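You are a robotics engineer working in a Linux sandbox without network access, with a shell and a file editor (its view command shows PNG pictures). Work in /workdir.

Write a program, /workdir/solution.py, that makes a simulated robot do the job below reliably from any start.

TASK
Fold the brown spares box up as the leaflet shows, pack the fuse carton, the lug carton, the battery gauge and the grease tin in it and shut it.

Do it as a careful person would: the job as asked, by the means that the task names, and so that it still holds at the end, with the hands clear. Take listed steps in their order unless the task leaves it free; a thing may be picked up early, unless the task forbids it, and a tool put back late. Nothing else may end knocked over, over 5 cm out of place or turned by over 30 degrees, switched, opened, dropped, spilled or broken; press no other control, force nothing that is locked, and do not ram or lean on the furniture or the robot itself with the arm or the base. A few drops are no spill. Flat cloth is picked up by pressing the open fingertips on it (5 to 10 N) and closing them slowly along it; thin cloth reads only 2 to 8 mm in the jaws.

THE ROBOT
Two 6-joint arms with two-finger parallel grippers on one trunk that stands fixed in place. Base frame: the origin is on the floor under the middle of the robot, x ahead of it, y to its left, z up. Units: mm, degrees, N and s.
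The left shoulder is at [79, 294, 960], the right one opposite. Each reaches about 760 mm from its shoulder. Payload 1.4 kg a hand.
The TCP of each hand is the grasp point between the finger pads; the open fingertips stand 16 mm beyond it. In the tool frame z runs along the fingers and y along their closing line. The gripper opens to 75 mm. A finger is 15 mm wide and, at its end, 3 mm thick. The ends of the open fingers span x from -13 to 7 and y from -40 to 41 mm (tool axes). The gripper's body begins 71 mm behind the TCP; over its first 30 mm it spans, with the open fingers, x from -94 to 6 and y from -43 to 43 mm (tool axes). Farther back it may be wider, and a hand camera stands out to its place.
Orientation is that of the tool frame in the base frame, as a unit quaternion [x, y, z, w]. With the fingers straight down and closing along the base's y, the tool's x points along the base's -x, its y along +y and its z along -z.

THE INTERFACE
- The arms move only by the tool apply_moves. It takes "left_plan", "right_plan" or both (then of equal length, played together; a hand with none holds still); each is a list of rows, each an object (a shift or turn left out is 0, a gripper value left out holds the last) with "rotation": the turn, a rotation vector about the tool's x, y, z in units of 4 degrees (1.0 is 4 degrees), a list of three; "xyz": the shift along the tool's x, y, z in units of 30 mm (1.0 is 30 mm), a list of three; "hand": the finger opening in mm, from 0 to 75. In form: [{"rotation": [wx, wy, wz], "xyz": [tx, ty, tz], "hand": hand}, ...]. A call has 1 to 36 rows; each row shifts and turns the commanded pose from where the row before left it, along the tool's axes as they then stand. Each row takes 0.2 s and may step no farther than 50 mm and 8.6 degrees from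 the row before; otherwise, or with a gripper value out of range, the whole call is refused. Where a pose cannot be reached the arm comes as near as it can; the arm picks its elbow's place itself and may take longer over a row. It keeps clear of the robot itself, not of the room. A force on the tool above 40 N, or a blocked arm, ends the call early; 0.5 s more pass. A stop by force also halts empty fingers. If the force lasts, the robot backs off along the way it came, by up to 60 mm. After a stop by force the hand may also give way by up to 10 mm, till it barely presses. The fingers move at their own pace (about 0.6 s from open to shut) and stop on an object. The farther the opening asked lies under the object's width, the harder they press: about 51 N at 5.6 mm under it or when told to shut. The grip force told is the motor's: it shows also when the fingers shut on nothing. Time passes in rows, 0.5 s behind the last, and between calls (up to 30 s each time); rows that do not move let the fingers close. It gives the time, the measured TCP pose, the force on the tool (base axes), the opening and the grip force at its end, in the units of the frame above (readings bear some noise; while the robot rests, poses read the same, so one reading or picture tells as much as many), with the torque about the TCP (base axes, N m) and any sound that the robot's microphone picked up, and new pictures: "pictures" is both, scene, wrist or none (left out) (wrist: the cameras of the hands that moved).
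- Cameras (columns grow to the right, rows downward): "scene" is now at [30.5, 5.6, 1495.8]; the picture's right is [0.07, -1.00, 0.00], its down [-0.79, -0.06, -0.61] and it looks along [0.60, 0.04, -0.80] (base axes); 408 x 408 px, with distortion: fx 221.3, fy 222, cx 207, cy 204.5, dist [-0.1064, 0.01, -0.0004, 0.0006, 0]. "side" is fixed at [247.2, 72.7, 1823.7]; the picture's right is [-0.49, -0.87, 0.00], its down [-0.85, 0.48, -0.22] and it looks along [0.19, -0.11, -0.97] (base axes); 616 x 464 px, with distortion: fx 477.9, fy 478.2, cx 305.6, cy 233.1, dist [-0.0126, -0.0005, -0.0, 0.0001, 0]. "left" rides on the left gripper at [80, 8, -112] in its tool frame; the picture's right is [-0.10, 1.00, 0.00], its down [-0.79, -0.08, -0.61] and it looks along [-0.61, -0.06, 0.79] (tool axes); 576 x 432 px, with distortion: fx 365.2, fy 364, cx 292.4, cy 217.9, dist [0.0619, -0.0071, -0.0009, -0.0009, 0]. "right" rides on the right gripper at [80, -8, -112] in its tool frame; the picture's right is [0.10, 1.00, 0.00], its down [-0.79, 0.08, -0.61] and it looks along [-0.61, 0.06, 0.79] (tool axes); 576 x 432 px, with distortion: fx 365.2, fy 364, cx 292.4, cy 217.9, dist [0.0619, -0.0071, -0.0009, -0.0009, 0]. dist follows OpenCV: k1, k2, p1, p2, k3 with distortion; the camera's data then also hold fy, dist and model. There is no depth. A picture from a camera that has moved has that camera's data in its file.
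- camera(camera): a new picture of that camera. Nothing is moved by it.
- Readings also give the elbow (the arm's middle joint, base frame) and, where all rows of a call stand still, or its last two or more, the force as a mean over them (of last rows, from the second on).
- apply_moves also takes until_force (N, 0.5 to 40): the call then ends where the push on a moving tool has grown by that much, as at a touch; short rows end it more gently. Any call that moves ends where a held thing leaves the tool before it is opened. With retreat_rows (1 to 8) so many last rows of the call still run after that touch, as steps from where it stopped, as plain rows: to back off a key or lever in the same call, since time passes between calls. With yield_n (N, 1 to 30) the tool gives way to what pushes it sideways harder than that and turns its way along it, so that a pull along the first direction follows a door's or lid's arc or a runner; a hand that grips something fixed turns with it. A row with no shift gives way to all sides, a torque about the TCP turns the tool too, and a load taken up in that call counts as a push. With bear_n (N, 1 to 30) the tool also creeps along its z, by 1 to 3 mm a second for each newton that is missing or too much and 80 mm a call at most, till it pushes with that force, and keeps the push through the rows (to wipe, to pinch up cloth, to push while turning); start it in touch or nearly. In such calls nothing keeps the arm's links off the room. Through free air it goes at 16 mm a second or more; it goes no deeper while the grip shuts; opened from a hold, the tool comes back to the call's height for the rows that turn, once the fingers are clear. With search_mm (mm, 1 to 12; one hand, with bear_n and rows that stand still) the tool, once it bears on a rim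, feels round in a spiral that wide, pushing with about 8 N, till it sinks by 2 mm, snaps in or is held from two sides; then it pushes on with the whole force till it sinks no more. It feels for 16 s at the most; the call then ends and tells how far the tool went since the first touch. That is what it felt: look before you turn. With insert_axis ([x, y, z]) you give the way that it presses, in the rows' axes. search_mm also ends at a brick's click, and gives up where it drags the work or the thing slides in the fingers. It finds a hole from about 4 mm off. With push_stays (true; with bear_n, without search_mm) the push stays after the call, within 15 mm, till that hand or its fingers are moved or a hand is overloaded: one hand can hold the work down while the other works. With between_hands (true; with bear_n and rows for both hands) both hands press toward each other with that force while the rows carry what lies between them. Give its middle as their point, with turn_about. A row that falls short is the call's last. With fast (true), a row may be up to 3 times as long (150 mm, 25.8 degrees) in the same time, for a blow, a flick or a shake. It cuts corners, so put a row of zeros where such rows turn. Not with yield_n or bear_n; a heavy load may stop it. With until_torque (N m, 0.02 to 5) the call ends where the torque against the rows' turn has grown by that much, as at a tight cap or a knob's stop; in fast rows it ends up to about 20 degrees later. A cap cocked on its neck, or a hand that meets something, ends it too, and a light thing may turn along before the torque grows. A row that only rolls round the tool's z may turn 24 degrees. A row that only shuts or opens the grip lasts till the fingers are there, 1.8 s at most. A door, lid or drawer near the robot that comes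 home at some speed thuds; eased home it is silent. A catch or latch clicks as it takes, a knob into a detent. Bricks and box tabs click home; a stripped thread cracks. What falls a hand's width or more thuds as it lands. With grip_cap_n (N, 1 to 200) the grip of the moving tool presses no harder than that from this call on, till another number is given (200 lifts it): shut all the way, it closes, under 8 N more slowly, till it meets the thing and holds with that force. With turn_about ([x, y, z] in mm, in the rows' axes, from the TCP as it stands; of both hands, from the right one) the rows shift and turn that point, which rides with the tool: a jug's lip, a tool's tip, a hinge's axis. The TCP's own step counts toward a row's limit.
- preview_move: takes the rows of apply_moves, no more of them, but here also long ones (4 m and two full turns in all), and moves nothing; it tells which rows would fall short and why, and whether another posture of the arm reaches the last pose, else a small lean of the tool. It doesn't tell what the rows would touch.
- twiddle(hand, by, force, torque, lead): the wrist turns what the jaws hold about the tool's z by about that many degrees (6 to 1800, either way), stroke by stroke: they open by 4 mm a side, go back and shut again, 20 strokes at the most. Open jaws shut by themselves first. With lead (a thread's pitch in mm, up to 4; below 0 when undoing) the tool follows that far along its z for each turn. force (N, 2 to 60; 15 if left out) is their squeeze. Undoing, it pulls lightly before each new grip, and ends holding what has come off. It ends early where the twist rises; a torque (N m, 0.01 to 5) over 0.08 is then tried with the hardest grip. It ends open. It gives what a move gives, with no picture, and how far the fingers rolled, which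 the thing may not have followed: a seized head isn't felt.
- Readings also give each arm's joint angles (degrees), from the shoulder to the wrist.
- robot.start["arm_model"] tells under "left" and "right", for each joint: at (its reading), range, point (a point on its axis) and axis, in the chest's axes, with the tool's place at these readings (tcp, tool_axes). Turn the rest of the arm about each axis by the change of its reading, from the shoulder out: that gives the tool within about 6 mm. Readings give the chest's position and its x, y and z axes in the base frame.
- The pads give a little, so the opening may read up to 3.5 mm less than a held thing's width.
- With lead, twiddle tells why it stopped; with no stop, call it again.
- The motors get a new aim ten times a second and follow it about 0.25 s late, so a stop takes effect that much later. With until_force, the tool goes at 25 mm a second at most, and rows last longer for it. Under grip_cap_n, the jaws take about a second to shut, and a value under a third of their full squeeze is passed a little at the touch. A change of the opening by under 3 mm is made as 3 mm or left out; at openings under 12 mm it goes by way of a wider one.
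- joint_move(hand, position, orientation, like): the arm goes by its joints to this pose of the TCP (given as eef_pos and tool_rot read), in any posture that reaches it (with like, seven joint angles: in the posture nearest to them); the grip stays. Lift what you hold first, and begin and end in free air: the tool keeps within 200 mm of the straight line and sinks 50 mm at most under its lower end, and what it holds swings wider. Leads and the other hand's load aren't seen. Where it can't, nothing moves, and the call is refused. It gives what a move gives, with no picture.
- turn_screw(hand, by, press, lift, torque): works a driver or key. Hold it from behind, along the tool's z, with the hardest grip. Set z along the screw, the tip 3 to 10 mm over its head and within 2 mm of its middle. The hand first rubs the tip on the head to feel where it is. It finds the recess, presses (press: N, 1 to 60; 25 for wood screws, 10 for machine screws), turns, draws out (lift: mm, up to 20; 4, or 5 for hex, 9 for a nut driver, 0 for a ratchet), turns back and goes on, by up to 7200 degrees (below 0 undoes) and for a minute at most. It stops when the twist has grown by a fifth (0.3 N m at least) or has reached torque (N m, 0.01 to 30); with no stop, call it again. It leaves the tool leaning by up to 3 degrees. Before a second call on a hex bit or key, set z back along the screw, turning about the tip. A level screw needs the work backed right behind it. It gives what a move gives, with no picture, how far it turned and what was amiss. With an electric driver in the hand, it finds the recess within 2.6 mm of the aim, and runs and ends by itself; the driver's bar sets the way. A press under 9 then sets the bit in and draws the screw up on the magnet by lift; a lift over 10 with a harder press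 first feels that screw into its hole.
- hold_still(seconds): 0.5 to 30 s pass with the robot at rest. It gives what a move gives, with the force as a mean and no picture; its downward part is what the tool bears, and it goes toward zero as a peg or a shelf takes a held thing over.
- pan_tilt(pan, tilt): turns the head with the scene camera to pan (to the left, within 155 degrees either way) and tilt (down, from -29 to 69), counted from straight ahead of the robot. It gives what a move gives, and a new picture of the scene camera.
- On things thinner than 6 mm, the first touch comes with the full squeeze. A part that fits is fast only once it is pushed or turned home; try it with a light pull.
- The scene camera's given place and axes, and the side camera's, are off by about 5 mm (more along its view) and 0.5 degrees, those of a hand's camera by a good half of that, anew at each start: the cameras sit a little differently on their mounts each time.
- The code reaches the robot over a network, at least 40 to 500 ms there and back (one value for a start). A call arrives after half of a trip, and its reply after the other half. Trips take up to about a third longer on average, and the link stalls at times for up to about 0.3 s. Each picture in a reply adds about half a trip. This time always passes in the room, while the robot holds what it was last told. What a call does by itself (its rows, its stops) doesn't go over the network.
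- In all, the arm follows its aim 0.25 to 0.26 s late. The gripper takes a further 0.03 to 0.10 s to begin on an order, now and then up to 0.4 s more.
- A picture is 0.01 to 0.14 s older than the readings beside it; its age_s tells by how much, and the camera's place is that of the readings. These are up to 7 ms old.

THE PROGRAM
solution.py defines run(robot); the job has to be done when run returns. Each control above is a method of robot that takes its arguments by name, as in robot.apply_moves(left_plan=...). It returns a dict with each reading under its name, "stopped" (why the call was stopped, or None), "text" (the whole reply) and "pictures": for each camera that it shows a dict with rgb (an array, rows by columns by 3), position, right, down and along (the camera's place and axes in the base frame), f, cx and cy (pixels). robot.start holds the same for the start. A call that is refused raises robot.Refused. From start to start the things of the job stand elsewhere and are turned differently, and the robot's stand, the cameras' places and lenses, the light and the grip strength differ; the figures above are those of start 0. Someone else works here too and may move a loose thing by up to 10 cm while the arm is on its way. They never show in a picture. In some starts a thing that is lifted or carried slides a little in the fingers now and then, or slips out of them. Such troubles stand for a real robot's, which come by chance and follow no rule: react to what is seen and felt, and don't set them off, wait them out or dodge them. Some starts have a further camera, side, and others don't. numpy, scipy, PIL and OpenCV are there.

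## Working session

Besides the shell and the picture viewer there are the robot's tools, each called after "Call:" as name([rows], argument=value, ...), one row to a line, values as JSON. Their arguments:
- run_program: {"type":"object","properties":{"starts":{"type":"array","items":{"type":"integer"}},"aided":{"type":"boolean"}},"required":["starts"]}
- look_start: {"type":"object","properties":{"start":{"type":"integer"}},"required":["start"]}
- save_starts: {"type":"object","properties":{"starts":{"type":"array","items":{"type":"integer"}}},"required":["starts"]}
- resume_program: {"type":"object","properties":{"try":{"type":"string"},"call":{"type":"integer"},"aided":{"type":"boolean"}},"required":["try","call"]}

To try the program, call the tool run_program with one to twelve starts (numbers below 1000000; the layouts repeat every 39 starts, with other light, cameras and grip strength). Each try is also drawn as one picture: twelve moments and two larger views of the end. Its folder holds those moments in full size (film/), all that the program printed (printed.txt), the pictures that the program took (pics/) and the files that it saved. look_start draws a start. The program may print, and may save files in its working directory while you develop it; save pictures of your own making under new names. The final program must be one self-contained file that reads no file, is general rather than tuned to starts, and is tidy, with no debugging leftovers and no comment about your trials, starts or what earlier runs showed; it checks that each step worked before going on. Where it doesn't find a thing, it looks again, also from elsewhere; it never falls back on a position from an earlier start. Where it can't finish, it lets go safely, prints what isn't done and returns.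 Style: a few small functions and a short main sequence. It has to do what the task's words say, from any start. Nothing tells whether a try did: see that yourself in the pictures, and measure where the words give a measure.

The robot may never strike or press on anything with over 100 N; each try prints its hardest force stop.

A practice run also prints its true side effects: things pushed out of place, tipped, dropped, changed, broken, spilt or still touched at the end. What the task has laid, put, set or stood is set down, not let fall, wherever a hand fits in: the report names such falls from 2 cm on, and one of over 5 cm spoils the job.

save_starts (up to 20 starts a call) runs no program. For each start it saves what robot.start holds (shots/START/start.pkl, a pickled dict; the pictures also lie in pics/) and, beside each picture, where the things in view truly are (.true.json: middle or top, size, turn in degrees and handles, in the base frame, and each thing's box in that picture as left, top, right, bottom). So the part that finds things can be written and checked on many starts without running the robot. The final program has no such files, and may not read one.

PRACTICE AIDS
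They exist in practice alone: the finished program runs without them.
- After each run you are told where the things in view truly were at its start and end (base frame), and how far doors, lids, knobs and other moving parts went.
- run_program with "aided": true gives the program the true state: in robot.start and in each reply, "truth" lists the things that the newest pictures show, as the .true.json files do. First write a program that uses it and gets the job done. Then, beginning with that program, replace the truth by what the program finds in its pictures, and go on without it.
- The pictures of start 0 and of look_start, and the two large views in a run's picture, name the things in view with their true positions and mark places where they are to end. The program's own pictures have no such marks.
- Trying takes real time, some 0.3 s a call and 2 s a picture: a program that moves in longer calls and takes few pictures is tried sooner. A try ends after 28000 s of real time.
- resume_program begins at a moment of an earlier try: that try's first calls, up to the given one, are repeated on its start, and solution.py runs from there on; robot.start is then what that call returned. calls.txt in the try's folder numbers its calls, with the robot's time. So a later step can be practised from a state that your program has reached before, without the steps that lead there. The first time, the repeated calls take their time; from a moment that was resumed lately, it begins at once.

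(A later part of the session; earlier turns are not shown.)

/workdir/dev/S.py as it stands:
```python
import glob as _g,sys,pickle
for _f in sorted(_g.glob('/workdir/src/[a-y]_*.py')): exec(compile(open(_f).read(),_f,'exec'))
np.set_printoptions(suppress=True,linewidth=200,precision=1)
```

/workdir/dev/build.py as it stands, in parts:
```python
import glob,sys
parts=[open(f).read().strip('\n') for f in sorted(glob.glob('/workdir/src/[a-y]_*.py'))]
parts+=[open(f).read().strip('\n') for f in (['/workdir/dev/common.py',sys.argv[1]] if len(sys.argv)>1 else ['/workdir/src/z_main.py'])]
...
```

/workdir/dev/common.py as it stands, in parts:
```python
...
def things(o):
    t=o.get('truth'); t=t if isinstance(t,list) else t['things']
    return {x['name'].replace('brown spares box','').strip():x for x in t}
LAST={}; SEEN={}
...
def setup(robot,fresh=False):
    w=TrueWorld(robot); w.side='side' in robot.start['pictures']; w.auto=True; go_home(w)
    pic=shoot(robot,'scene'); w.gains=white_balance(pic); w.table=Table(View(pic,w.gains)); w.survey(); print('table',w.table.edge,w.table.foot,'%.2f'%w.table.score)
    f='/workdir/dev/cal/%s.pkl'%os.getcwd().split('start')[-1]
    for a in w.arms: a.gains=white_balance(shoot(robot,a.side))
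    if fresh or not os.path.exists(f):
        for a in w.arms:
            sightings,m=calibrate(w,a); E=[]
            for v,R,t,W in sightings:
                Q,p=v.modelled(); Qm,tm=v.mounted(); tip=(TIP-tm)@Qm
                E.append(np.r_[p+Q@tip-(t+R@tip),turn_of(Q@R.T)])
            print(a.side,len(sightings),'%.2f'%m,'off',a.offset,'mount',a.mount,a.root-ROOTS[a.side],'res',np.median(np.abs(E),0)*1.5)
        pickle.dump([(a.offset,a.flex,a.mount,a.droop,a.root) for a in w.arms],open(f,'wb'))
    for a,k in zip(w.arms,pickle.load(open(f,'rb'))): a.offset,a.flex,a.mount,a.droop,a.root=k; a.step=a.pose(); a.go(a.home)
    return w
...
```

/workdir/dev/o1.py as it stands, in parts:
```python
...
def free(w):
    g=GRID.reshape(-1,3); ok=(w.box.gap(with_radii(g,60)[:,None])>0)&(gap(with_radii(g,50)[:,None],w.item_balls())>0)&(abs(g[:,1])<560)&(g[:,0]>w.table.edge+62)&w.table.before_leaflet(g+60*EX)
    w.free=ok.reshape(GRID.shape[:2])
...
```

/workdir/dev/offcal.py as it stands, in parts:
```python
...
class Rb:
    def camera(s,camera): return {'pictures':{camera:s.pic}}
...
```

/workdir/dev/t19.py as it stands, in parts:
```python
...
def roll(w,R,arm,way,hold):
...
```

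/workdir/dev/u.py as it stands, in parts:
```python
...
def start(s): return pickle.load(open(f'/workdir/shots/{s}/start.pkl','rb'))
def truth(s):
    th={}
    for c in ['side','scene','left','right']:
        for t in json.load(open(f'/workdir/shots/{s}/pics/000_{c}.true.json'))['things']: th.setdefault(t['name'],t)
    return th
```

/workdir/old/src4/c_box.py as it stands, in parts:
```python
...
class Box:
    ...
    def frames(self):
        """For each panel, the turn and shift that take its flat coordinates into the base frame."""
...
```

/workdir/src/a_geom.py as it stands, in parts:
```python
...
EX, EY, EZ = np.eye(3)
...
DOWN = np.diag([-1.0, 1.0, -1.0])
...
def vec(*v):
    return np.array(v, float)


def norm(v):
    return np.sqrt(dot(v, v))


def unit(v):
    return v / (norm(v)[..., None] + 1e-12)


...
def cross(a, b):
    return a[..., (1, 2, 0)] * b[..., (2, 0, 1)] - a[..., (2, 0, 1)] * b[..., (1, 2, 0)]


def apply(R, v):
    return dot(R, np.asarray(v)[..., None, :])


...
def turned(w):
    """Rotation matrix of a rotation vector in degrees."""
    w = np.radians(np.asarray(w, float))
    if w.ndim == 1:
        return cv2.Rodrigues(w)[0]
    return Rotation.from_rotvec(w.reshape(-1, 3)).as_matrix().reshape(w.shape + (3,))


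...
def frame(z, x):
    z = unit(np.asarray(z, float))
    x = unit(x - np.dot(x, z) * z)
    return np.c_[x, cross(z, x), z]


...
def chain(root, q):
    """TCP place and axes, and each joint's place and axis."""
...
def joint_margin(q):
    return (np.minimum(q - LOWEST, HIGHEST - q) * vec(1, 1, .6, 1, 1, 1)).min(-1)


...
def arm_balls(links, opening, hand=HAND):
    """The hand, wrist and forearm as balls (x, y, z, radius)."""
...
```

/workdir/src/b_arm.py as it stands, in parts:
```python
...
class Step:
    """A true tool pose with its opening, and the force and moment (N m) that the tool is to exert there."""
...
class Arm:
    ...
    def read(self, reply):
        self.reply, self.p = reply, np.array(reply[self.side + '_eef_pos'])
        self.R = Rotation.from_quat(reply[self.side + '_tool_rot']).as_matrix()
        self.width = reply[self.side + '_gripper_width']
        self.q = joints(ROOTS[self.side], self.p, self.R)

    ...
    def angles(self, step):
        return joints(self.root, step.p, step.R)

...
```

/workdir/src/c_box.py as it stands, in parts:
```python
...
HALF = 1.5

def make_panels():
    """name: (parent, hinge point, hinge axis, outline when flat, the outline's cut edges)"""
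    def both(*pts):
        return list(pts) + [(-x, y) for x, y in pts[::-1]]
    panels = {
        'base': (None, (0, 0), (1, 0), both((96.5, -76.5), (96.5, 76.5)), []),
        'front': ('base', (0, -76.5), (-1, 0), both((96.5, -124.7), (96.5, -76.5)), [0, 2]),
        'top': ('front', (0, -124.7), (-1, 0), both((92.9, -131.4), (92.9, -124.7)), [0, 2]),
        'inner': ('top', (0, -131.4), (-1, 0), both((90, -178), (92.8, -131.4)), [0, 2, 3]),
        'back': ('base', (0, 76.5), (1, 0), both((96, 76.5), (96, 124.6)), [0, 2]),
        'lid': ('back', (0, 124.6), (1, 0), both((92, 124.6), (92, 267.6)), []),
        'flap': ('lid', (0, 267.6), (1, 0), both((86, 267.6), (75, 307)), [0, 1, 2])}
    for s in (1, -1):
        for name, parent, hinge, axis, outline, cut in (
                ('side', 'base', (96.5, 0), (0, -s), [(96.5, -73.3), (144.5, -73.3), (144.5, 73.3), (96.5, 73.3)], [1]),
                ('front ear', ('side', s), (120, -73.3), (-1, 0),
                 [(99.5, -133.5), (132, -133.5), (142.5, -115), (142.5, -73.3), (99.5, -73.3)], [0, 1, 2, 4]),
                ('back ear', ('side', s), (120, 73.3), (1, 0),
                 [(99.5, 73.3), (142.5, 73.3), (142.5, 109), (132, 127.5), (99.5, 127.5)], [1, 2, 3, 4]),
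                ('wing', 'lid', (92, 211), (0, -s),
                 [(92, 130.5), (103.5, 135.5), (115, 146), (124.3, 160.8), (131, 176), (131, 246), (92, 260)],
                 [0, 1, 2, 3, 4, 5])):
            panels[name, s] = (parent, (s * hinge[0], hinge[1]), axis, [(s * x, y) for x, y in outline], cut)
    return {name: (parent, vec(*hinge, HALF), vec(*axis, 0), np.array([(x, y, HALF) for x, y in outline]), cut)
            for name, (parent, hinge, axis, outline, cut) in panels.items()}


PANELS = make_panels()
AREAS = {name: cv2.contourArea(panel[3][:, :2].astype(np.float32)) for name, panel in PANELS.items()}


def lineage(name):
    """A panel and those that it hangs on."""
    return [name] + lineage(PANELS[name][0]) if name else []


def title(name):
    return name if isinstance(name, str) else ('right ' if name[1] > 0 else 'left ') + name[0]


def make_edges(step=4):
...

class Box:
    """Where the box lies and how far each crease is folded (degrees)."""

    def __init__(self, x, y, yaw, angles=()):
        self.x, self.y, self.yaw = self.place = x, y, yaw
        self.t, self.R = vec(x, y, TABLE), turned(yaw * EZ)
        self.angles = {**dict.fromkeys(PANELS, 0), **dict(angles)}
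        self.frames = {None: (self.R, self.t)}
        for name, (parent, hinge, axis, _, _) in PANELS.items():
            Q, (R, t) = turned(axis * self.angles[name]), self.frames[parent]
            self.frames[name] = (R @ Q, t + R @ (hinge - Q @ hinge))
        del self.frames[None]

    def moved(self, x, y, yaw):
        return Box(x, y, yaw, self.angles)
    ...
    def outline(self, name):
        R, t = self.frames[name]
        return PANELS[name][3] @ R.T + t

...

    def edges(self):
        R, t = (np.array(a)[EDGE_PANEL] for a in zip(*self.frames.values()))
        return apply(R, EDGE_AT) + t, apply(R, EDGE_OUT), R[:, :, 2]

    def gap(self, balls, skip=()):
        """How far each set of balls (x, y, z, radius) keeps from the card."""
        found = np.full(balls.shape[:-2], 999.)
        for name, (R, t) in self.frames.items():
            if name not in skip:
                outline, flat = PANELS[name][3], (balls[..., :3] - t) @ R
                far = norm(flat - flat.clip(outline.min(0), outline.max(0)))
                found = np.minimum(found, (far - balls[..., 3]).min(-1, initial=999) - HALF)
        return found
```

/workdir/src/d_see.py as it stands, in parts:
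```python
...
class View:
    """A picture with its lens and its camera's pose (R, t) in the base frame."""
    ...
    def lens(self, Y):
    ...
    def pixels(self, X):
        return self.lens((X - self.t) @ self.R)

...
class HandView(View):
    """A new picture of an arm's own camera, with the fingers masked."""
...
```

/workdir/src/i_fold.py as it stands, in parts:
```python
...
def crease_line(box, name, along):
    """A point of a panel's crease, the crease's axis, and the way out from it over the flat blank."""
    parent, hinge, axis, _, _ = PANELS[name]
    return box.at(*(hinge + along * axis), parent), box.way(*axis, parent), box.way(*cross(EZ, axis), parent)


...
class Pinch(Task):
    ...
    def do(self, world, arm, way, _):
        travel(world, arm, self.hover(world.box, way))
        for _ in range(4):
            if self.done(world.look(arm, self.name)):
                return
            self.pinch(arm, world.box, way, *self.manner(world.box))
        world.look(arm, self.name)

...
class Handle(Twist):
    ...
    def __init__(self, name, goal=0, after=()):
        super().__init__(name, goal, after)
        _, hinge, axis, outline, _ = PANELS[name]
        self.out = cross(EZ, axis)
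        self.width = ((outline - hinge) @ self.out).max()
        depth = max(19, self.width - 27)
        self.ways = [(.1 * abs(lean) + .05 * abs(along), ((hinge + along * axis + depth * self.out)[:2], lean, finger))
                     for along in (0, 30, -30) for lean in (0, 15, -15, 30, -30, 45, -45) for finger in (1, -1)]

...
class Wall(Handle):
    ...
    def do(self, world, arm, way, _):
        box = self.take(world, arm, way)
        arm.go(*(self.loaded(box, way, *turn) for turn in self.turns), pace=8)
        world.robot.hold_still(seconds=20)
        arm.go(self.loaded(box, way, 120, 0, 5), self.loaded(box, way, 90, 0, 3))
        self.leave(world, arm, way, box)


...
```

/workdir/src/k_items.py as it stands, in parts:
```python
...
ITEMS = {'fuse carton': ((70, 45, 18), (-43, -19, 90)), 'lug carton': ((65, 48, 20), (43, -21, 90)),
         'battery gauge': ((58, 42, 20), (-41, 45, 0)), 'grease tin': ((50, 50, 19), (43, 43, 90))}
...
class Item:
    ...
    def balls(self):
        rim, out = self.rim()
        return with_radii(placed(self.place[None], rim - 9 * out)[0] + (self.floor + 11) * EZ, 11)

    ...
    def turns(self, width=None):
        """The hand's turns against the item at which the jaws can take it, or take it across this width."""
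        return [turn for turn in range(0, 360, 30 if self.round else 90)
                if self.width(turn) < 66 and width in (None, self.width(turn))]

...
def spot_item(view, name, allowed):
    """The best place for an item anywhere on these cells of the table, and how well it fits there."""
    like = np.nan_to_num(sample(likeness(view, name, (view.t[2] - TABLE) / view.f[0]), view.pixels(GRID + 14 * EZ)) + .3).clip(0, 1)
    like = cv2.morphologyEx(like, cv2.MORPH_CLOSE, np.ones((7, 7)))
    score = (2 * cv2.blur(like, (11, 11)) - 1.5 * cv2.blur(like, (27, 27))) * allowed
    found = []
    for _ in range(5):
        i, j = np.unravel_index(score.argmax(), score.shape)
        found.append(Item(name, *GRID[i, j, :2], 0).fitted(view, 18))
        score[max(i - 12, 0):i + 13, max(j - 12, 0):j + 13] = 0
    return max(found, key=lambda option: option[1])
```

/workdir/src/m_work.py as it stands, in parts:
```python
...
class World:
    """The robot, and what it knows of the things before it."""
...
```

```bash
cd /workdir/dev && cat > L.py <<'EOF'
exec(open('/workdir/dev/S.py').read()); import glob,time
def load(f):
    d=pickle.load(open(f,'rb')); pic=dict(d['pic']); pic['rgb']=cv2.imdecode(pic['rgb'],1); v=View(pic,d['gains']); v.R,v.t=d['R'],d['t']
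    v.brown[np.unpackbits(d['hidden'])[:v.brown.size].reshape(v.brown.shape)>0]=np.nan
    d['raw']=pic['rgb']; d['view']=v; d['file']=f; d['tb']=Box(*d['true'][0],d['true'][1]); d['pb']=Box(*d['prior'][0],d['prior'][1]); return d
def files(pat): return sorted(glob.glob('/workdir/runs/%s/look_*.pkl'%pat))
def draw(img,v,box,col,k=1):
    for n in PANELS:
        o=box.outline(n); P=np.concatenate([np.linspace(a,b,12) for a,b in zip(o,np.roll(o,-1,0))]); ok=(P-v.t)@v.R[:,2]>20; uv=v.pixels(P)*k
        for i in range(len(P)-1):
            if ok[i] and ok[i+1]: cv2.line(img,tuple((uv[i]*16).astype(int).tolist()),tuple((uv[i+1]*16).astype(int).tolist()),col,1,cv2.LINE_AA,4)
def sheet(ims,cols,name='/tmp/m.png'):
    h,w=max(i.shape[0] for i in ims),max(i.shape[1] for i in ims); ims=[np.pad(i,((0,h-i.shape[0]),(0,w-i.shape[1]),(0,0))) for i in ims]
    ims+=[0*ims[0]]*(-len(ims)%cols); cv2.imwrite(name,np.vstack([np.hstack(ims[i:i+cols]) for i in range(0,len(ims),cols)])[...,::-1])
EOF
cat > w1.py <<'EOF'
exec(open('L.py').read())
for f in files('064_start8'):
    d=pickle.load(open(f,'rb'))
    if d['kind']=='look': print(f[-8:-4],d['doing'][:34],[ (title(n),round(d['prior'][1][n]),round(d['true'][1][n])) for n in d['names']])
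EOF
python3 w1.py
```

```text
0062 DO lifting the left side l [24 -1] [('left side', 0, 0)]
0081 DO lifting the right side l [0 1]  [('right side', 0, 0)]
0090 DO lifting the right side l [0 1]  [('right side', 0, 0)]
0099 DO lifting the right side l [0 1]  [('right side', 0, 0)]
0108 DO lifting the right side l [0 1]  [('right side', 0, 4)]
0117 DO lifting the right side l [0 1]  [('right side', 4, 6)]
0126 DO lifting the right side l [0 1]  [('right side', 6, 24)]
0130 DO lifting the right side l [0 1]  [('right side', 24, 24)]
0139 DO lifting the right side l [0 1]  [('right side', 24, 33)]
0148 DO lifting the right side l [0 1]  [('right side', 33, 71)]
0152 DO lifting the left side l [0 1]  [('left side', 11, 11)]
0161 DO lifting the left side l [0 1]  [('left side', 11, 27)]
0170 DO lifting the left side l [0 1]  [('left side', 27, 38)]
0179 DO lifting the left side l [0 1]  [('left side', 38, 67)]
0183 DO folding the right side r [118 - [('right side', 70, 70)]
0193 DO folding the right side r [118 - [('right side', 70, 90)]
0198 DO folding the left side r [-118   [('left side', 67, 67)]
0208 DO folding the left side r [-118   [('left side', 67, 89)]
0216 DO folding the left back ear l [-1 [('left back ear', -28, -28)]
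0227 DO folding the left back ear l [-1 [('left back ear', -28, 85)]
0257 SLIDE l -1 [400.  56.  -6.] [('left side', 89, 89)]
0264 SLIDE l -1 [400.  56.  -6.] [('left side', 89, 88)]
0271 DO folding the right front ear r [ [('right front ear', -30, -30)]
0282 DO folding the right front ear r [ [('right front ear', -30, 85)]
0291 DO folding the left front ear l [- [('left front ear', -28, -28)]
0302 DO folding the left front ear l [- [('left front ear', -28, 85)]
0311 DO folding the right back ear l [1 [('right back ear', -30, -30)]
0322 DO folding the right back ear l [1 [('right back ear', -30, 86)]
0328 DO lifting the top r [24 -1]  [('top', 0, 0)]
0337 DO lifting the top r [24 -1]  [('top', 0, 1)]
0346 DO lifting the top r [24 -1]  [('top', 1, 1)]
0355 DO lifting the top r [24 -1]  [('top', 1, 1)]
0364 DO lifting the top r [24 -1]  [('top', 1, 6)]
0373 DO lifting the top r [24 -1]  [('top', 6, 6)]
0377 DO lifting the top r [24 -1]  [('top', 6, 6)]
0386 DO lifting the top r [24 -1]  [('top', 6, 7)]
0395 DO lifting the top r [24 -1]  [('top', 7, 9)]
0404 DO lifting the top r [24 -1]  [('top', 9, 9)]
0413 DO lifting the top r [24 -1]  [('top', 9, 10)]
0422 DO lifting the top r [24 -1]  [('top', 10, 13)]
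0429 DO rolling the front wall over r [ [('top', 13, 13)]
0444 DO rolling the front wall over r [ [('front', 0, 90), ('top', 13, 80), ('inner', 0, 99)]
0450 DO lifting the right wing l [0 1]  [('right wing', 0, 0)]
0459 DO lifting the right wing l [0 1]  [('right wing', 0, 2)]
0468 DO lifting the right wing l [0 1]  [('right wing', 2, 5)]
0477 DO lifting the right wing l [0 1]  [('right wing', 5, 6)]
0486 DO lifting the right wing l [0 1]  [('right wing', 6, 8)]
0495 DO lifting the right wing l [0 1]  [('right wing', 8, 9)]
0499 DO lifting the right wing l [0 1]  [('right wing', 9, 9)]
0508 DO lifting the right wing l [0 1]  [('right wing', 9, 8)]
0517 DO lifting the right wing l [0 1]  [('right wing', 8, 9)]
0526 DO lifting the right wing l [0 1]  [('right wing', 9, 9)]
0535 DO lifting the right wing l [0 1]  [('right wing', 9, 8)]
0544 DO lifting the right wing l [0 1]  [('right wing', 8, 11)]
0548 DO lifting the right wing l [0 1]  [('right wing', 11, 11)]
0557 DO lifting the right wing l [0 1]  [('right wing', 11, 11)]
0566 DO lifting the right wing l [0 1]  [('right wing', 11, 28)]
0575 DO lifting the right wing l [0 1]  [('right wing', 28, 40)]
0579 DO lifting the flap l [0 1]  [('flap', 0, 0)]
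0588 DO lifting the flap l [0 1]  [('flap', 0, 5)]
0597 DO lifting the flap l [0 1]  [('flap', 5, 5)]
0606 DO lifting the flap l [0 1]  [('flap', 5, 8)]
0615 DO lifting the flap l [0 1]  [('flap', 8, 10)]
0624 DO lifting the flap l [0 1]  [('flap', 10, 26)]
0628 DO lifting the flap l [0 1]  [('flap', 26, 26)]
0637 DO lifting the flap l [0 1]  [('flap', 26, 39)]
0641 DO folding the right wing l [111 1 [('right wing', 40, 40)]
0651 DO folding the right wing l [111 1 [('right wing', 40, 92)]
0655 SLIDE r 1 [340. -11. -29.] [('right side', 90, 90)]
0662 SLIDE r 1 [340. -11. -29.] [('right side', 90, 92)]
0666 DO lifting the left wing l [0 1]  [('left wing', 1, 1)]
0675 DO lifting the left wing l [0 1]  [('left wing', 1, 7)]
0684 DO lifting the left wing l [0 1]  [('left wing', 7, 25)]
0693 DO lifting the left wing l [0 1]  [('left wing', 25, 37)]
0698 DO folding the left wing r [-111   [('left wing', 37, 37)]
0708 DO folding the left wing r [-111   [('left wing', 37, 91)]
0716 DO raising the lid l [  0 287  15  [('flap', 38, 38)]
0725 DO raising the lid l [  0 287  15  [('back', 0, 18), ('lid', 0, 0)]
0731 SLIDE r 1 [340.  32.   2.] [('right side', 91, 91)]
0738 SLIDE r 1 [340.  32.   2.] [('right side', 91, 90)]
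0745 DO raising the back wall l [0 1 0] [('back', 17, 17), ('lid', -1, -1), ('flap', 47, 47)]
0750 DO raising the back wall l [0 1 0] [('back', 17, 17), ('lid', -1, 8)]
0763 DO packing the fuse carton l [180  []
0782 DO packing the lug carton l [180   []
0801 DO packing the battery gauge r [ 9 []
0820 DO packing the grease tin r [  0 - []
0835 DO shutting the lid l [0 1 0] [-32 [('back', 40, 40), ('lid', 8, 8), ('flap', 47, 47)]
0852 DO shutting the lid l [0 1 0] [-32 [('back', 42, 42), ('lid', 15, 15), ('flap', 47, 47)]
0869 DO shutting the lid l [0 1 0] [-32 [('back', 43, 43), ('lid', 16, 16), ('flap', 47, 47)]
```

```bash
cd /workdir/dev && cat > w2.py <<'EOF'
exec(open('L.py').read())
ims=[]
for a in sys.argv[2:]:
    d=load('/workdir/runs/%s/look_%04d.pkl'%(sys.argv[1],int(a))); img=np.clip(d['raw']*d['gains'],0,255).astype(np.uint8); draw(img,d['view'],d['tb'],(0,255,0))
    cv2.putText(img,a+' '+d['doing'][3:30],(4,16),0,.55,(255,255,0),1); ims.append(img)
sheet(ims,3)
EOF
python3 w2.py 064_start8 126 183 193 271 282 429 444 575 651
```

```text
(no output)
```

View /tmp/m.png

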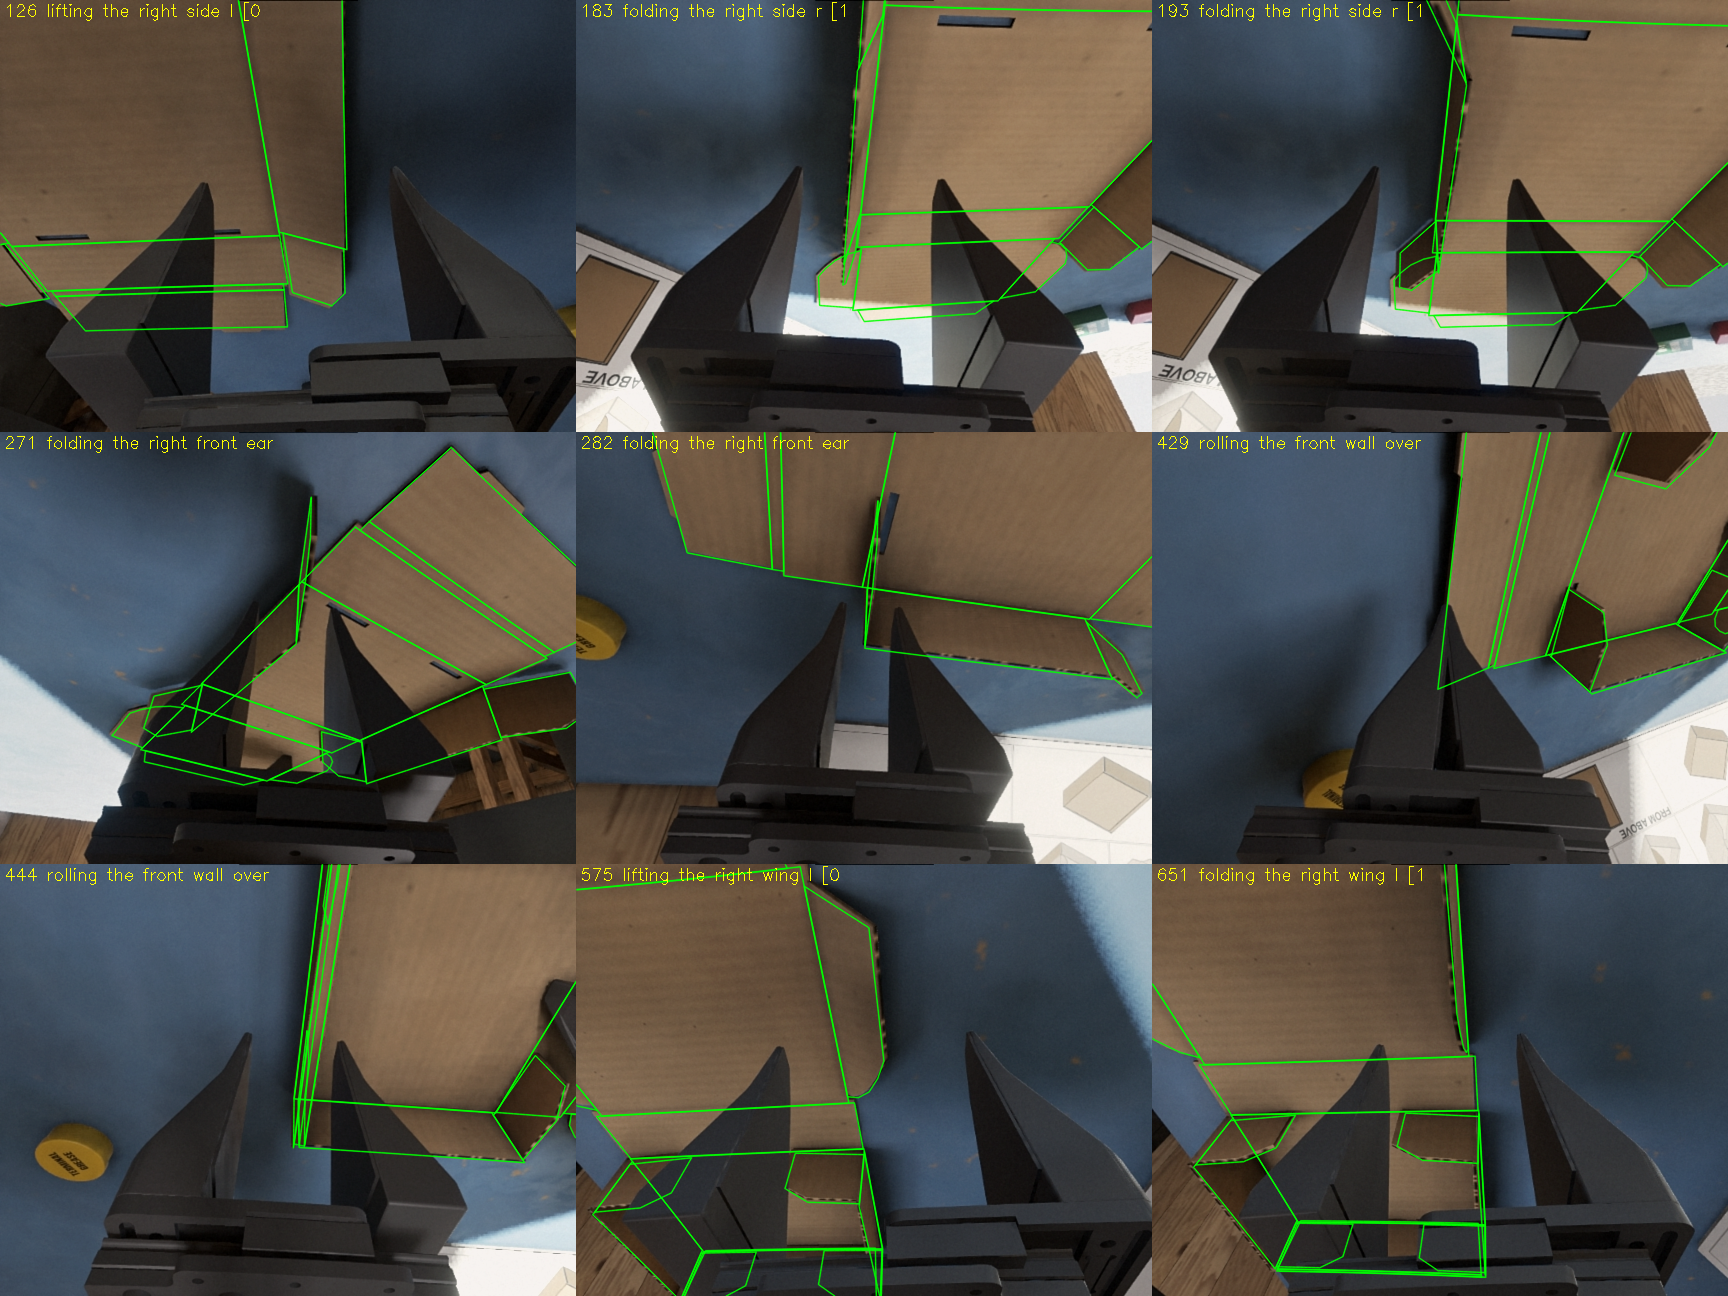

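```bash
cd /workdir/dev && cat > w3.py <<'EOF'
exec(open('L.py').read()); import u
I=[]
for s in range(39):
    tr=u.truth(s); I+=[tr[n]['centre'][:2] for n in ITEMS if n in tr]
I=np.array(I); print('items x',I[:,0].min(),I[:,0].max(),'|y|',abs(I[:,1]).min(),abs(I[:,1]).max())
class Rb:
    def __init__(s,st): s.start=st
w=World(Rb(u.start(0))); a,b=w.arms
def aimed(arm,p,target,off=24):
    R=DOWN
    for _ in range(3):
        d=unit(target-p-R@arm.camera[1]); R=frame(d,-EX)@turned(off*EY)
    return Step(p,R,75)
for p in ((250,480,980),(300,400,1100),(300,400,1050),(280,380,1120),(260,400,1150),(330,420,1100)):
    out=[]
    for t in ((260,0),(420,0),(600,0),(400,200),(400,-200)):
        s=aimed(a,vec(*p),vec(*t,760)); q=a.angles(s); c=s.p+s.R@a.camera[1]; d=vec(*t,760)-c
        out.append('m%.0f d%.0f el%.0f'%(joint_margin(q),norm(d),np.degrees(np.arcsin(-d[2]/norm(d)))))
    s=aimed(a,vec(*p),vec(420,0,760)); B=a.balls(s); eye=vec(30,5,1496); sh=eye+(B[:,:3]-eye)*((740-eye[2])/(B[:,2:3]-eye[2])); r=B[:,3]*(740-eye[2])/(B[:,2]-eye[2])
    print(p,out,a.angles(s).round(),'shadow ymin',(sh[:,1]-r*1.2-15).min().round(), 'items hidden',(norm(I[:,None]-sh[:,:2])-r*1.2-50<0).any(1).sum())
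EOF
python3 w3.py
```

```text
items x 219.0 720.0 |y| 63.0 619.0
(250, 480, 980) ['m-46 d662 el24', 'm-40 d688 el22', 'm-34 d767 el19', 'm-27 d520 el32', 'm-48 d864 el17'] [ 53.  51.  62. 128. -30.  74.] shadow ymin 636.0 items hidden 1
(300, 400, 1100) ['m-71 d660 el39', 'm-53 d672 el38', 'm-39 d738 el32', 'm-40 d540 el54', 'm-63 d830 el28'] [ 36.  42.  38. 141. -32.  52.] shadow ymin 698.0 items hidden 0
(300, 400, 1050) ['m-51 d629 el35', 'm-40 d642 el33', 'm-28 d712 el28', 'm-25 d499 el50', 'm-50 d807 el25'] [ 37.  38.  59. 128. -35.  56.] shadow ymin 619.0 items hidden 0
(280, 380, 1120) ['m-60 d657 el43', 'm-49 d675 el40', 'm-38 d747 el34', 'm-37 d553 el56', 'm-58 d827 el30'] [ 35.  32.  48. 137. -32.  49.] shadow ymin 701.0 items hidden 0
(260, 400, 1150) ['m-76 d692 el43', 'm-63 d715 el41', 'm-51 d788 el35', 'm-52 d593 el55', 'm-69 d863 el31'] [ 40.  38.  29. 151. -30.  52.] shadow ymin 798.0 items hidden 0
(330, 420, 1100) ['m-79 d678 el38', 'm-70 d681 el37', 'm-56 d738 el33', 'm-59 d544 el54', 'm-79 d844 el28'] [ 35.  62.   4. 158. -31.  53.] shadow ymin 691.0 items hidden 0
```

```bash
cd /workdir/dev && cat > w3.py <<'EOF'
exec(open('L.py').read()); import u
I=[]
for s in range(39):
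    tr=u.truth(s); I+=[tr[n]['centre'][:2] for n in ITEMS if n in tr]
I=np.array(I)
class Rb:
    def __init__(s,st): s.start=st
w=World(Rb(u.start(0))); a,b=w.arms
pic=u.start(0)['pictures']['left']
class R2: 
    def camera(s,camera): return dict(pictures={camera:pic})
a.robot=R2(); hv=HandView(a); free=np.isfinite(hv.brown); cv2.imwrite('/tmp/free.png',free.astype(np.uint8)*255)
boxes=[]
for s in range(39):
    tr=u.truth(s); k=[k for k in tr if k.startswith('brown spares box')][0]; t=tr['brown spares box']; boxes.append(Box(*t['centre'][:2],t['yaw']))
for f in files('064*')[::6]:
    d=pickle.load(open(f,'rb')); boxes.append(Box(*d['true'][0],d['true'][1]))
P=np.array([bx.edges()[0][::12] for bx in boxes]); print(P.shape)
rng=np.random.default_rng(0)
def cover(q):
    p,R,_,_=chain(a.root,q); Y=(P-(p+R@a.camera[1]))@R@a.camera[0]; uv=hv.lens(Y).astype(int); ok=(Y[...,2]>50)&(uv>=0).all(-1)&(uv<(576,432)).all(-1)
    uv[~ok]=0; return ok&free[uv[...,1],uv[...,0]],Y[...,2]
eye=vec(30,5,1496)
def judge(q,ymin):
    B=arm_balls(chain(a.root,q),75); k=(740-eye[2])/(B[:,2]-eye[2]); sh=eye+(B[:,:3]-eye)*k[:,None]; r=B[:,3]*k
    hid=(norm(np.vstack([I,I*(1,-1)])[:,None]-sh[:,:2])-r*1.2-45<0).any(1).mean()
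    c,z=cover(q); inner=(B[:,1]-B[:,3]).min(); low=(B[:,2]-B[:,3]).min()
    return c.mean()*(600/np.median(z))**.5-3*hid-max(0,ymin-inner)/100-max(0,960-low)/100-max(0,12-joint_margin(q))/20,c.mean(),np.percentile(c.mean(1),10),np.median(z),hid,inner,low
for ymin in (230,280,330):
    best=(-9,)
    for rep in range(4):
        q=rng.uniform((0,-30,60,20,-60,-90),(60,40,130,80,0,90)); s=judge(q,ymin)
        for i in range(1500):
            q2=q+rng.normal(size=6)*rng.choice([1,4,12]); s2=judge(q2,ymin)
            if s2[0]>s[0]: q,s=q2,s2
        p,R,_,_=chain(a.root,q); print(ymin,q.round(),np.array(s).round(2).tolist(),'tcp',p.round(),'cam',(p+R@a.camera[1]).round())
EOF
OMP_NUM_THREADS=1 python3 w3.py
```

```text
(100, 40, 3)
230 [  9. -12. 101.  76. -15. 105.] [0.82, 0.8, 0.68, 548.75, 0.01, 256.59, 1020.83] tcp [ 342.  344. 1048.] cam [ 331.  444. 1142.]
230 [ 59.   3. 125.  76. -62. -74.] [0.89, 0.84, 0.7, 526.76, 0.0, 289.85, 960.32] tcp [ 309.  392. 1022.] cam [ 264.  442. 1141.]
230 [ 32.   4.  99.  75. -34.  74.] [0.93, 0.86, 0.75, 517.36, 0.0, 281.85, 970.85] tcp [331. 403. 991.] cam [ 251.  503. 1039.]
230 [ 33.  -7. 117.  47. -49.  99.] [0.74, 0.68, 0.52, 482.94, 0.01, 256.52, 967.39] tcp [392. 399. 999.] cam [ 329.  520. 1021.]
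280 [ 43.   6. 102.  76. -41.  94.] [0.95, 0.9, 0.8, 535.16, 0.0, 292.89, 961.9] tcp [320. 438. 977.] cam [ 241.  546. 1007.]
280 [ 40.  18. 104.  74. -61. -85.] [0.88, 0.82, 0.7, 501.99, 0.01, 328.08, 960.03] tcp [ 401.  366. 1018.] cam [ 379.  425. 1140.]
280 [ 39.   7. 101.  76. -41.  94.] [0.95, 0.89, 0.78, 527.44, 0.0, 295.96, 961.35] tcp [336. 427. 976.] cam [ 265.  540. 1007.]
280 [ 38.  22.  99.  76. -61. -85.] [0.87, 0.82, 0.72, 502.77, 0.01, 332.35, 960.06] tcp [ 415.  368. 1018.] cam [ 396.  428. 1140.]
330 [ 38.  20.  84.  76. -44. 104.] [0.87, 0.83, 0.7, 540.41, 0.0, 331.62, 959.69] tcp [405. 465. 980.] cam [ 346.  585. 1007.]
330 [ 28.  29.  73.  76. -47. 104.] [0.83, 0.76, 0.57, 494.85, 0.0, 331.72, 959.82] tcp [473. 418. 982.] cam [ 435.  547. 1005.]
330 [ 37.  22.  82.  76. -41.  93.] [0.86, 0.82, 0.65, 530.55, 0.0, 333.37, 959.59] tcp [401. 466. 975.] cam [ 330.  579. 1008.]
330 [ 38.  20.  85.  76. -40.  90.] [0.86, 0.82, 0.67, 528.22, 0.0, 330.02, 960.18] tcp [387. 465. 975.] cam [ 313.  574. 1009.]/workdir/dev/w3.py:28: RuntimeWarning: invalid value encountered in scalar power
  return c.mean()*(600/np.median(z))**.5-3*hid-max(0,ymin-inner)/100-max(0,960-low)/100-max(0,12-joint_margin(q))/20,c.mean(),np.percentile(c.mean(1),10),np.median(z),hid,inner,low
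```

```bash
cd /workdir/dev && python3 - <<'EOF'
s=open('w3.py').read()
s=s.replace("-max(0,12-joint_margin(q))/20,","-max(0,8-joint_margin(q))/20-max(0,ZC-camz(q))/200,").replace("def judge","def camz(q):\n    p,R,_,_=chain(a.root,q); return (p+R@a.camera[1])[2]\ndef judge").replace("for ymin in (230,280,330):","for ymin,ZC in ((270,1090),(270,1140),(240,1180)):").replace("range(4)","range(5)").replace("np.median(z))**.5","max(300,np.median(z)))**.5")
open('w3.py','w').write(s)
EOF
OMP_NUM_THREADS=1 python3 w3.py
```

```text
(100, 40, 3)
270 [ 24.   1.  92.  80. -27.  61.] [0.87, 0.82, 0.7, 515.91, 0.01, 272.53, 1009.71] tcp [ 333.  377. 1030.] cam [ 251.  468. 1091.]
270 [ 57.   6. 122.  79. -62. -67.] [0.91, 0.86, 0.75, 523.96, 0.0, 303.04, 961.6] tcp [ 313.  383. 1023.] cam [ 268.  434. 1142.]
270 [ 31.  -0.  92.  80. -30.  76.] [0.88, 0.84, 0.72, 542.54, 0.0, 271.26, 1022.12] tcp [ 331.  409. 1038.] cam [ 250.  506. 1092.]
270 [ 99.   5.  86.  -6. -39.  22.] [0.0, 0.0, 0.0, -314.26, 0.0, 303.53, 1159.32] tcp [  72.  813. 1262.] cam [ -17.  742. 1186.]
270 [ 30.   1.  91.  80. -29.  73.] [0.88, 0.83, 0.72, 539.99, 0.0, 275.48, 1017.4] tcp [ 334.  411. 1033.] cam [ 253.  506. 1090.]
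270 [ 43.  19. 105.  80. -63. -70.] [0.88, 0.83, 0.7, 512.62, 0.01, 334.46, 964.0] tcp [ 379.  373. 1024.] cam [ 344.  430. 1143.]
270 [  8.   9.  80.  79. -12. 110.] [0.82, 0.79, 0.67, 551.41, 0.0, 269.88, 1018.82] tcp [ 426.  355. 1044.] cam [ 429.  450. 1143.]
270 [ 44.  21.  98.  80. -58. -93.] [0.89, 0.84, 0.75, 529.53, 0.0, 341.98, 967.23] tcp [ 405.  406. 1023.] cam [ 393.  468. 1145.]
270 [ 14.   3.  86.  80. -18. 110.] [0.8, 0.8, 0.65, 565.99, 0.01, 269.94, 1026.64] tcp [ 394.  370. 1053.] cam [ 386.  474. 1142.]
270 [ 24.  -0.  84.  80. -34.  99.] [0.77, 0.74, 0.62, 553.81, 0.0, 269.96, 1057.54] tcp [ 383.  385. 1086.] cam [ 337.  502. 1140.]
240 [ 60.  -8.  62.  68. -77.  13.] [0.0, 0.0, 0.0, -3.7, 0.0, 249.38, 1183.63] tcp [ 312.  422. 1309.] cam [ 193.  444. 1246.]
240 [ 28. -11.  85.  80. -31.  90.] [0.75, 0.74, 0.6, 571.48, 0.0, 248.32, 1095.4] tcp [ 341.  396. 1126.] cam [ 269.  500. 1179.]
240 [ 16. -21.  92.  80. -17.  66.] [0.78, 0.76, 0.65, 560.09, 0.0, 242.22, 1091.83] tcp [ 294.  355. 1120.] cam [ 206.  440. 1182.]
240 [  5.  -3.  80.  80. -12.  63.] [0.73, 0.69, 0.57, 526.34, 0.0, 241.66, 1080.19] tcp [ 369.  329. 1106.] cam [ 298.  421. 1180.]
240 [ 41.  10. 101.  79. -56. -97.] [0.88, 0.83, 0.75, 533.54, 0.0, 304.75, 1008.02] tcp [ 392.  370. 1058.] cam [ 379.  422. 1184.]
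```

```bash
cd /workdir && cp -r src old/src_ctx11
python3 - <<'EOF'
import re
def sub(f,a,b,n=1):
    s=open('/workdir/src/'+f).read(); assert a in s,(f,a); open('/workdir/src/'+f,'w').write(s.replace(a,b) if n==0 else s.replace(a,b,n))
s=open('/workdir/src/c_box.py').read()
i,j=s.index('def make_panels'),s.index('class Box:')
s=s[:i]+'''def make_panels():
    """name: (parent, hinge point, hinge axis, outline when flat)"""
    def both(*pts):
        return list(pts) + [(-x, y) for x, y in pts[::-1]]
    panels = {'base': (None, (0, 0), (1, 0), both((96.5, -76.5), (96.5, 76.5))),
              'front': ('base', (0, -76.5), (-1, 0), both((96.5, -124.7), (96.5, -76.5))),
              'top': ('front', (0, -124.7), (-1, 0), both((92.9, -131.4), (92.9, -124.7))),
              'inner': ('top', (0, -131.4), (-1, 0), both((90, -178), (92.8, -131.4))),
              'back': ('base', (0, 76.5), (1, 0), both((96, 76.5), (96, 124.6))),
              'lid': ('back', (0, 124.6), (1, 0), both((92, 124.6), (92, 267.6))),
              'flap': ('lid', (0, 267.6), (1, 0), both((86, 267.6), (75, 307)))}
    for s in (1, -1):
        for name, parent, hinge, axis, outline in (
                ('side', 'base', (96.5, 0), (0, -s), [(96.5, -73.3), (144.5, -73.3), (144.5, 73.3), (96.5, 73.3)]),
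                ('front ear', ('side', s), (120, -73.3), (-1, 0),
                 [(99.5, -133.5), (132, -133.5), (142.5, -115), (142.5, -73.3), (99.5, -73.3)]),
                ('back ear', ('side', s), (120, 73.3), (1, 0),
                 [(99.5, 73.3), (142.5, 73.3), (142.5, 109), (132, 127.5), (99.5, 127.5)]),
                ('wing', 'lid', (92, 211), (0, -s),
                 [(92, 130.5), (103.5, 135.5), (115, 146), (124.3, 160.8), (131, 176), (131, 246), (92, 260)])):
            panels[name, s] = (parent, (s * hinge[0], hinge[1]), axis, [(s * x, y) for x, y in outline[::s]])
    return {name: (parent, vec(*hinge, HALF), vec(*axis, 0), np.array([(x, y, HALF) for x, y in outline]))
            for name, (parent, hinge, axis, outline) in panels.items()}


PANELS = make_panels()
AREAS = {name: cv2.contourArea(panel[3][:, :2].astype(np.float32)) for name, panel in PANELS.items()}


def lineage(name):
    """A panel and those that it hangs on."""
    return [name] + lineage(PANELS[name][0]) if name else []


def title(name):
    return name if isinstance(name, str) else ('right ' if name[1] > 0 else 'left ') + name[0]


def make_edges(step=4):
    """Points along the panels' edges (panel number, place, way out), and the lines that bound each panel."""
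    found, bounds = [], np.tile(vec(0, 0, -1), (len(PANELS), 7, 1))
    for k, (name, (_, _, _, outline)) in enumerate(PANELS.items()):
        for i, (a, b) in enumerate(zip(outline, np.roll(outline, -1, 0))):
            out, n = unit(cross(b - a, EZ)), max(1, int((norm(b - a) - 3) / step))
            bounds[k, i] = *out[:2], -out @ a
            for p in a + unit(b - a) * (1.5 + (np.arange(n)[:, None] + .5) / n * (norm(b - a) - 3)):
                tab = abs(abs(p[0]) - 52.5) if name == 'inner' and i == 3 else 99
                if not 15.5 < tab < 19.5:
                    found.append((k, *(p + out * 2.7 * (tab < 16)), *out))
    for s in (1, -1):
        for x in np.arange(37, 70, step):
            found += [(0, s * x, -73.5, HALF, 0, 1, 0), (0, s * x, -68.5, HALF, 0, -1, 0)]
        found += [(0, s * 34, -71, HALF, s, 0, 0), (0, s * 72, -71, HALF, -s, 0, 0)]
    found = np.array(found)
    return found[:, 0].astype(int), found[:, 1:4], found[:, 4:], bounds


EDGE_PANEL, EDGE_AT, EDGE_OUT, BOUNDS = make_edges()


'''+s[j:]
s=s.replace("(parent, hinge, axis, _, _) in PANELS","(parent, hinge, axis, _) in PANELS")
s=s.replace('''        del self.frames[None]
''','''        del self.frames[None]
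        self.turns, self.shifts = map(np.array, zip(*self.frames.values()))
''')
i,j=s.index('    def edges(self)'),s.index('    def gap(self')
s=s[:i]+'''    def edges(self):
        R = self.turns[EDGE_PANEL]
        return apply(R, EDGE_AT) + self.shifts[EDGE_PANEL], apply(R, EDGE_OUT), R[:, :, 2]

    def beyond(self, eye, points):
        """How far behind each point the line of sight first meets card."""
        origin, rays = (eye - self.shifts)[:, None] @ self.turns, unit(points - eye) @ self.turns
        far = (HALF - origin[..., 2]) / (rays[..., 2] + 1e-12)
        hit = (origin + far[..., None] * rays) * (1, 1, 0) + EZ
        inside = ((BOUNDS @ hit.swapaxes(1, 2)).max(1) < 0) & (far > 0)
        inside[0] &= (abs(abs(hit[0, :, 0]) - 53) > 19) | (abs(hit[0, :, 1] + 71) > 2.5)
        return np.where(inside, far, np.inf).min(0) - norm(points - eye)

    def contours(self, eye):
        """Which edge points are seen against the table, and which against other card."""
        P, out, _ = self.edges()
        shown, behind = self.beyond(eye, P - 2 * out) > -2, self.beyond(eye, P + 2 * out)
        return shown & (behind == np.inf), shown & (behind > 8) & (behind < np.inf)

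'''+s[j:]
open('/workdir/src/c_box.py','w').write(s)
sub('i_fold.py','parent, hinge, axis, _, _ = PANELS','parent, hinge, axis, _ = PANELS'); sub('i_fold.py','_, hinge, axis, outline, _ = PANELS','_, hinge, axis, outline = PANELS')
EOF
cd dev && python3 - <<'EOF'
exec(open('L.py').read())
print(len(EDGE_AT),[(n,(BOUNDS[k]@np.r_[p[3].mean(0)[:2],1]).max()<0) for k,(n,p) in enumerate(PANELS.items())])
b=Box(400,0,0); t0=time.time(); s,o=b.contours(vec(400,0,1200)); print(s.sum(),o.sum(),time.time()-t0)
t0=time.time(); [Box(400,0,0) for _ in range(100)]; print((time.time()-t0)/100)
EOF
```

```text
1381 [('base', np.True_), ('front', np.True_), ('top', np.True_), ('inner', np.True_), ('back', np.True_), ('lid', np.True_), ('flap', np.True_), (('side', 1), np.True_), (('front ear', 1), np.True_), (('back ear', 1), np.True_), (('wing', 1), np.True_), (('side', -1), np.True_), (('front ear', -1), np.True_), (('back ear', -1), np.True_), (('wing', -1), np.True_)]
484 0 0.003297567367553711
0.00016146183013916016
```

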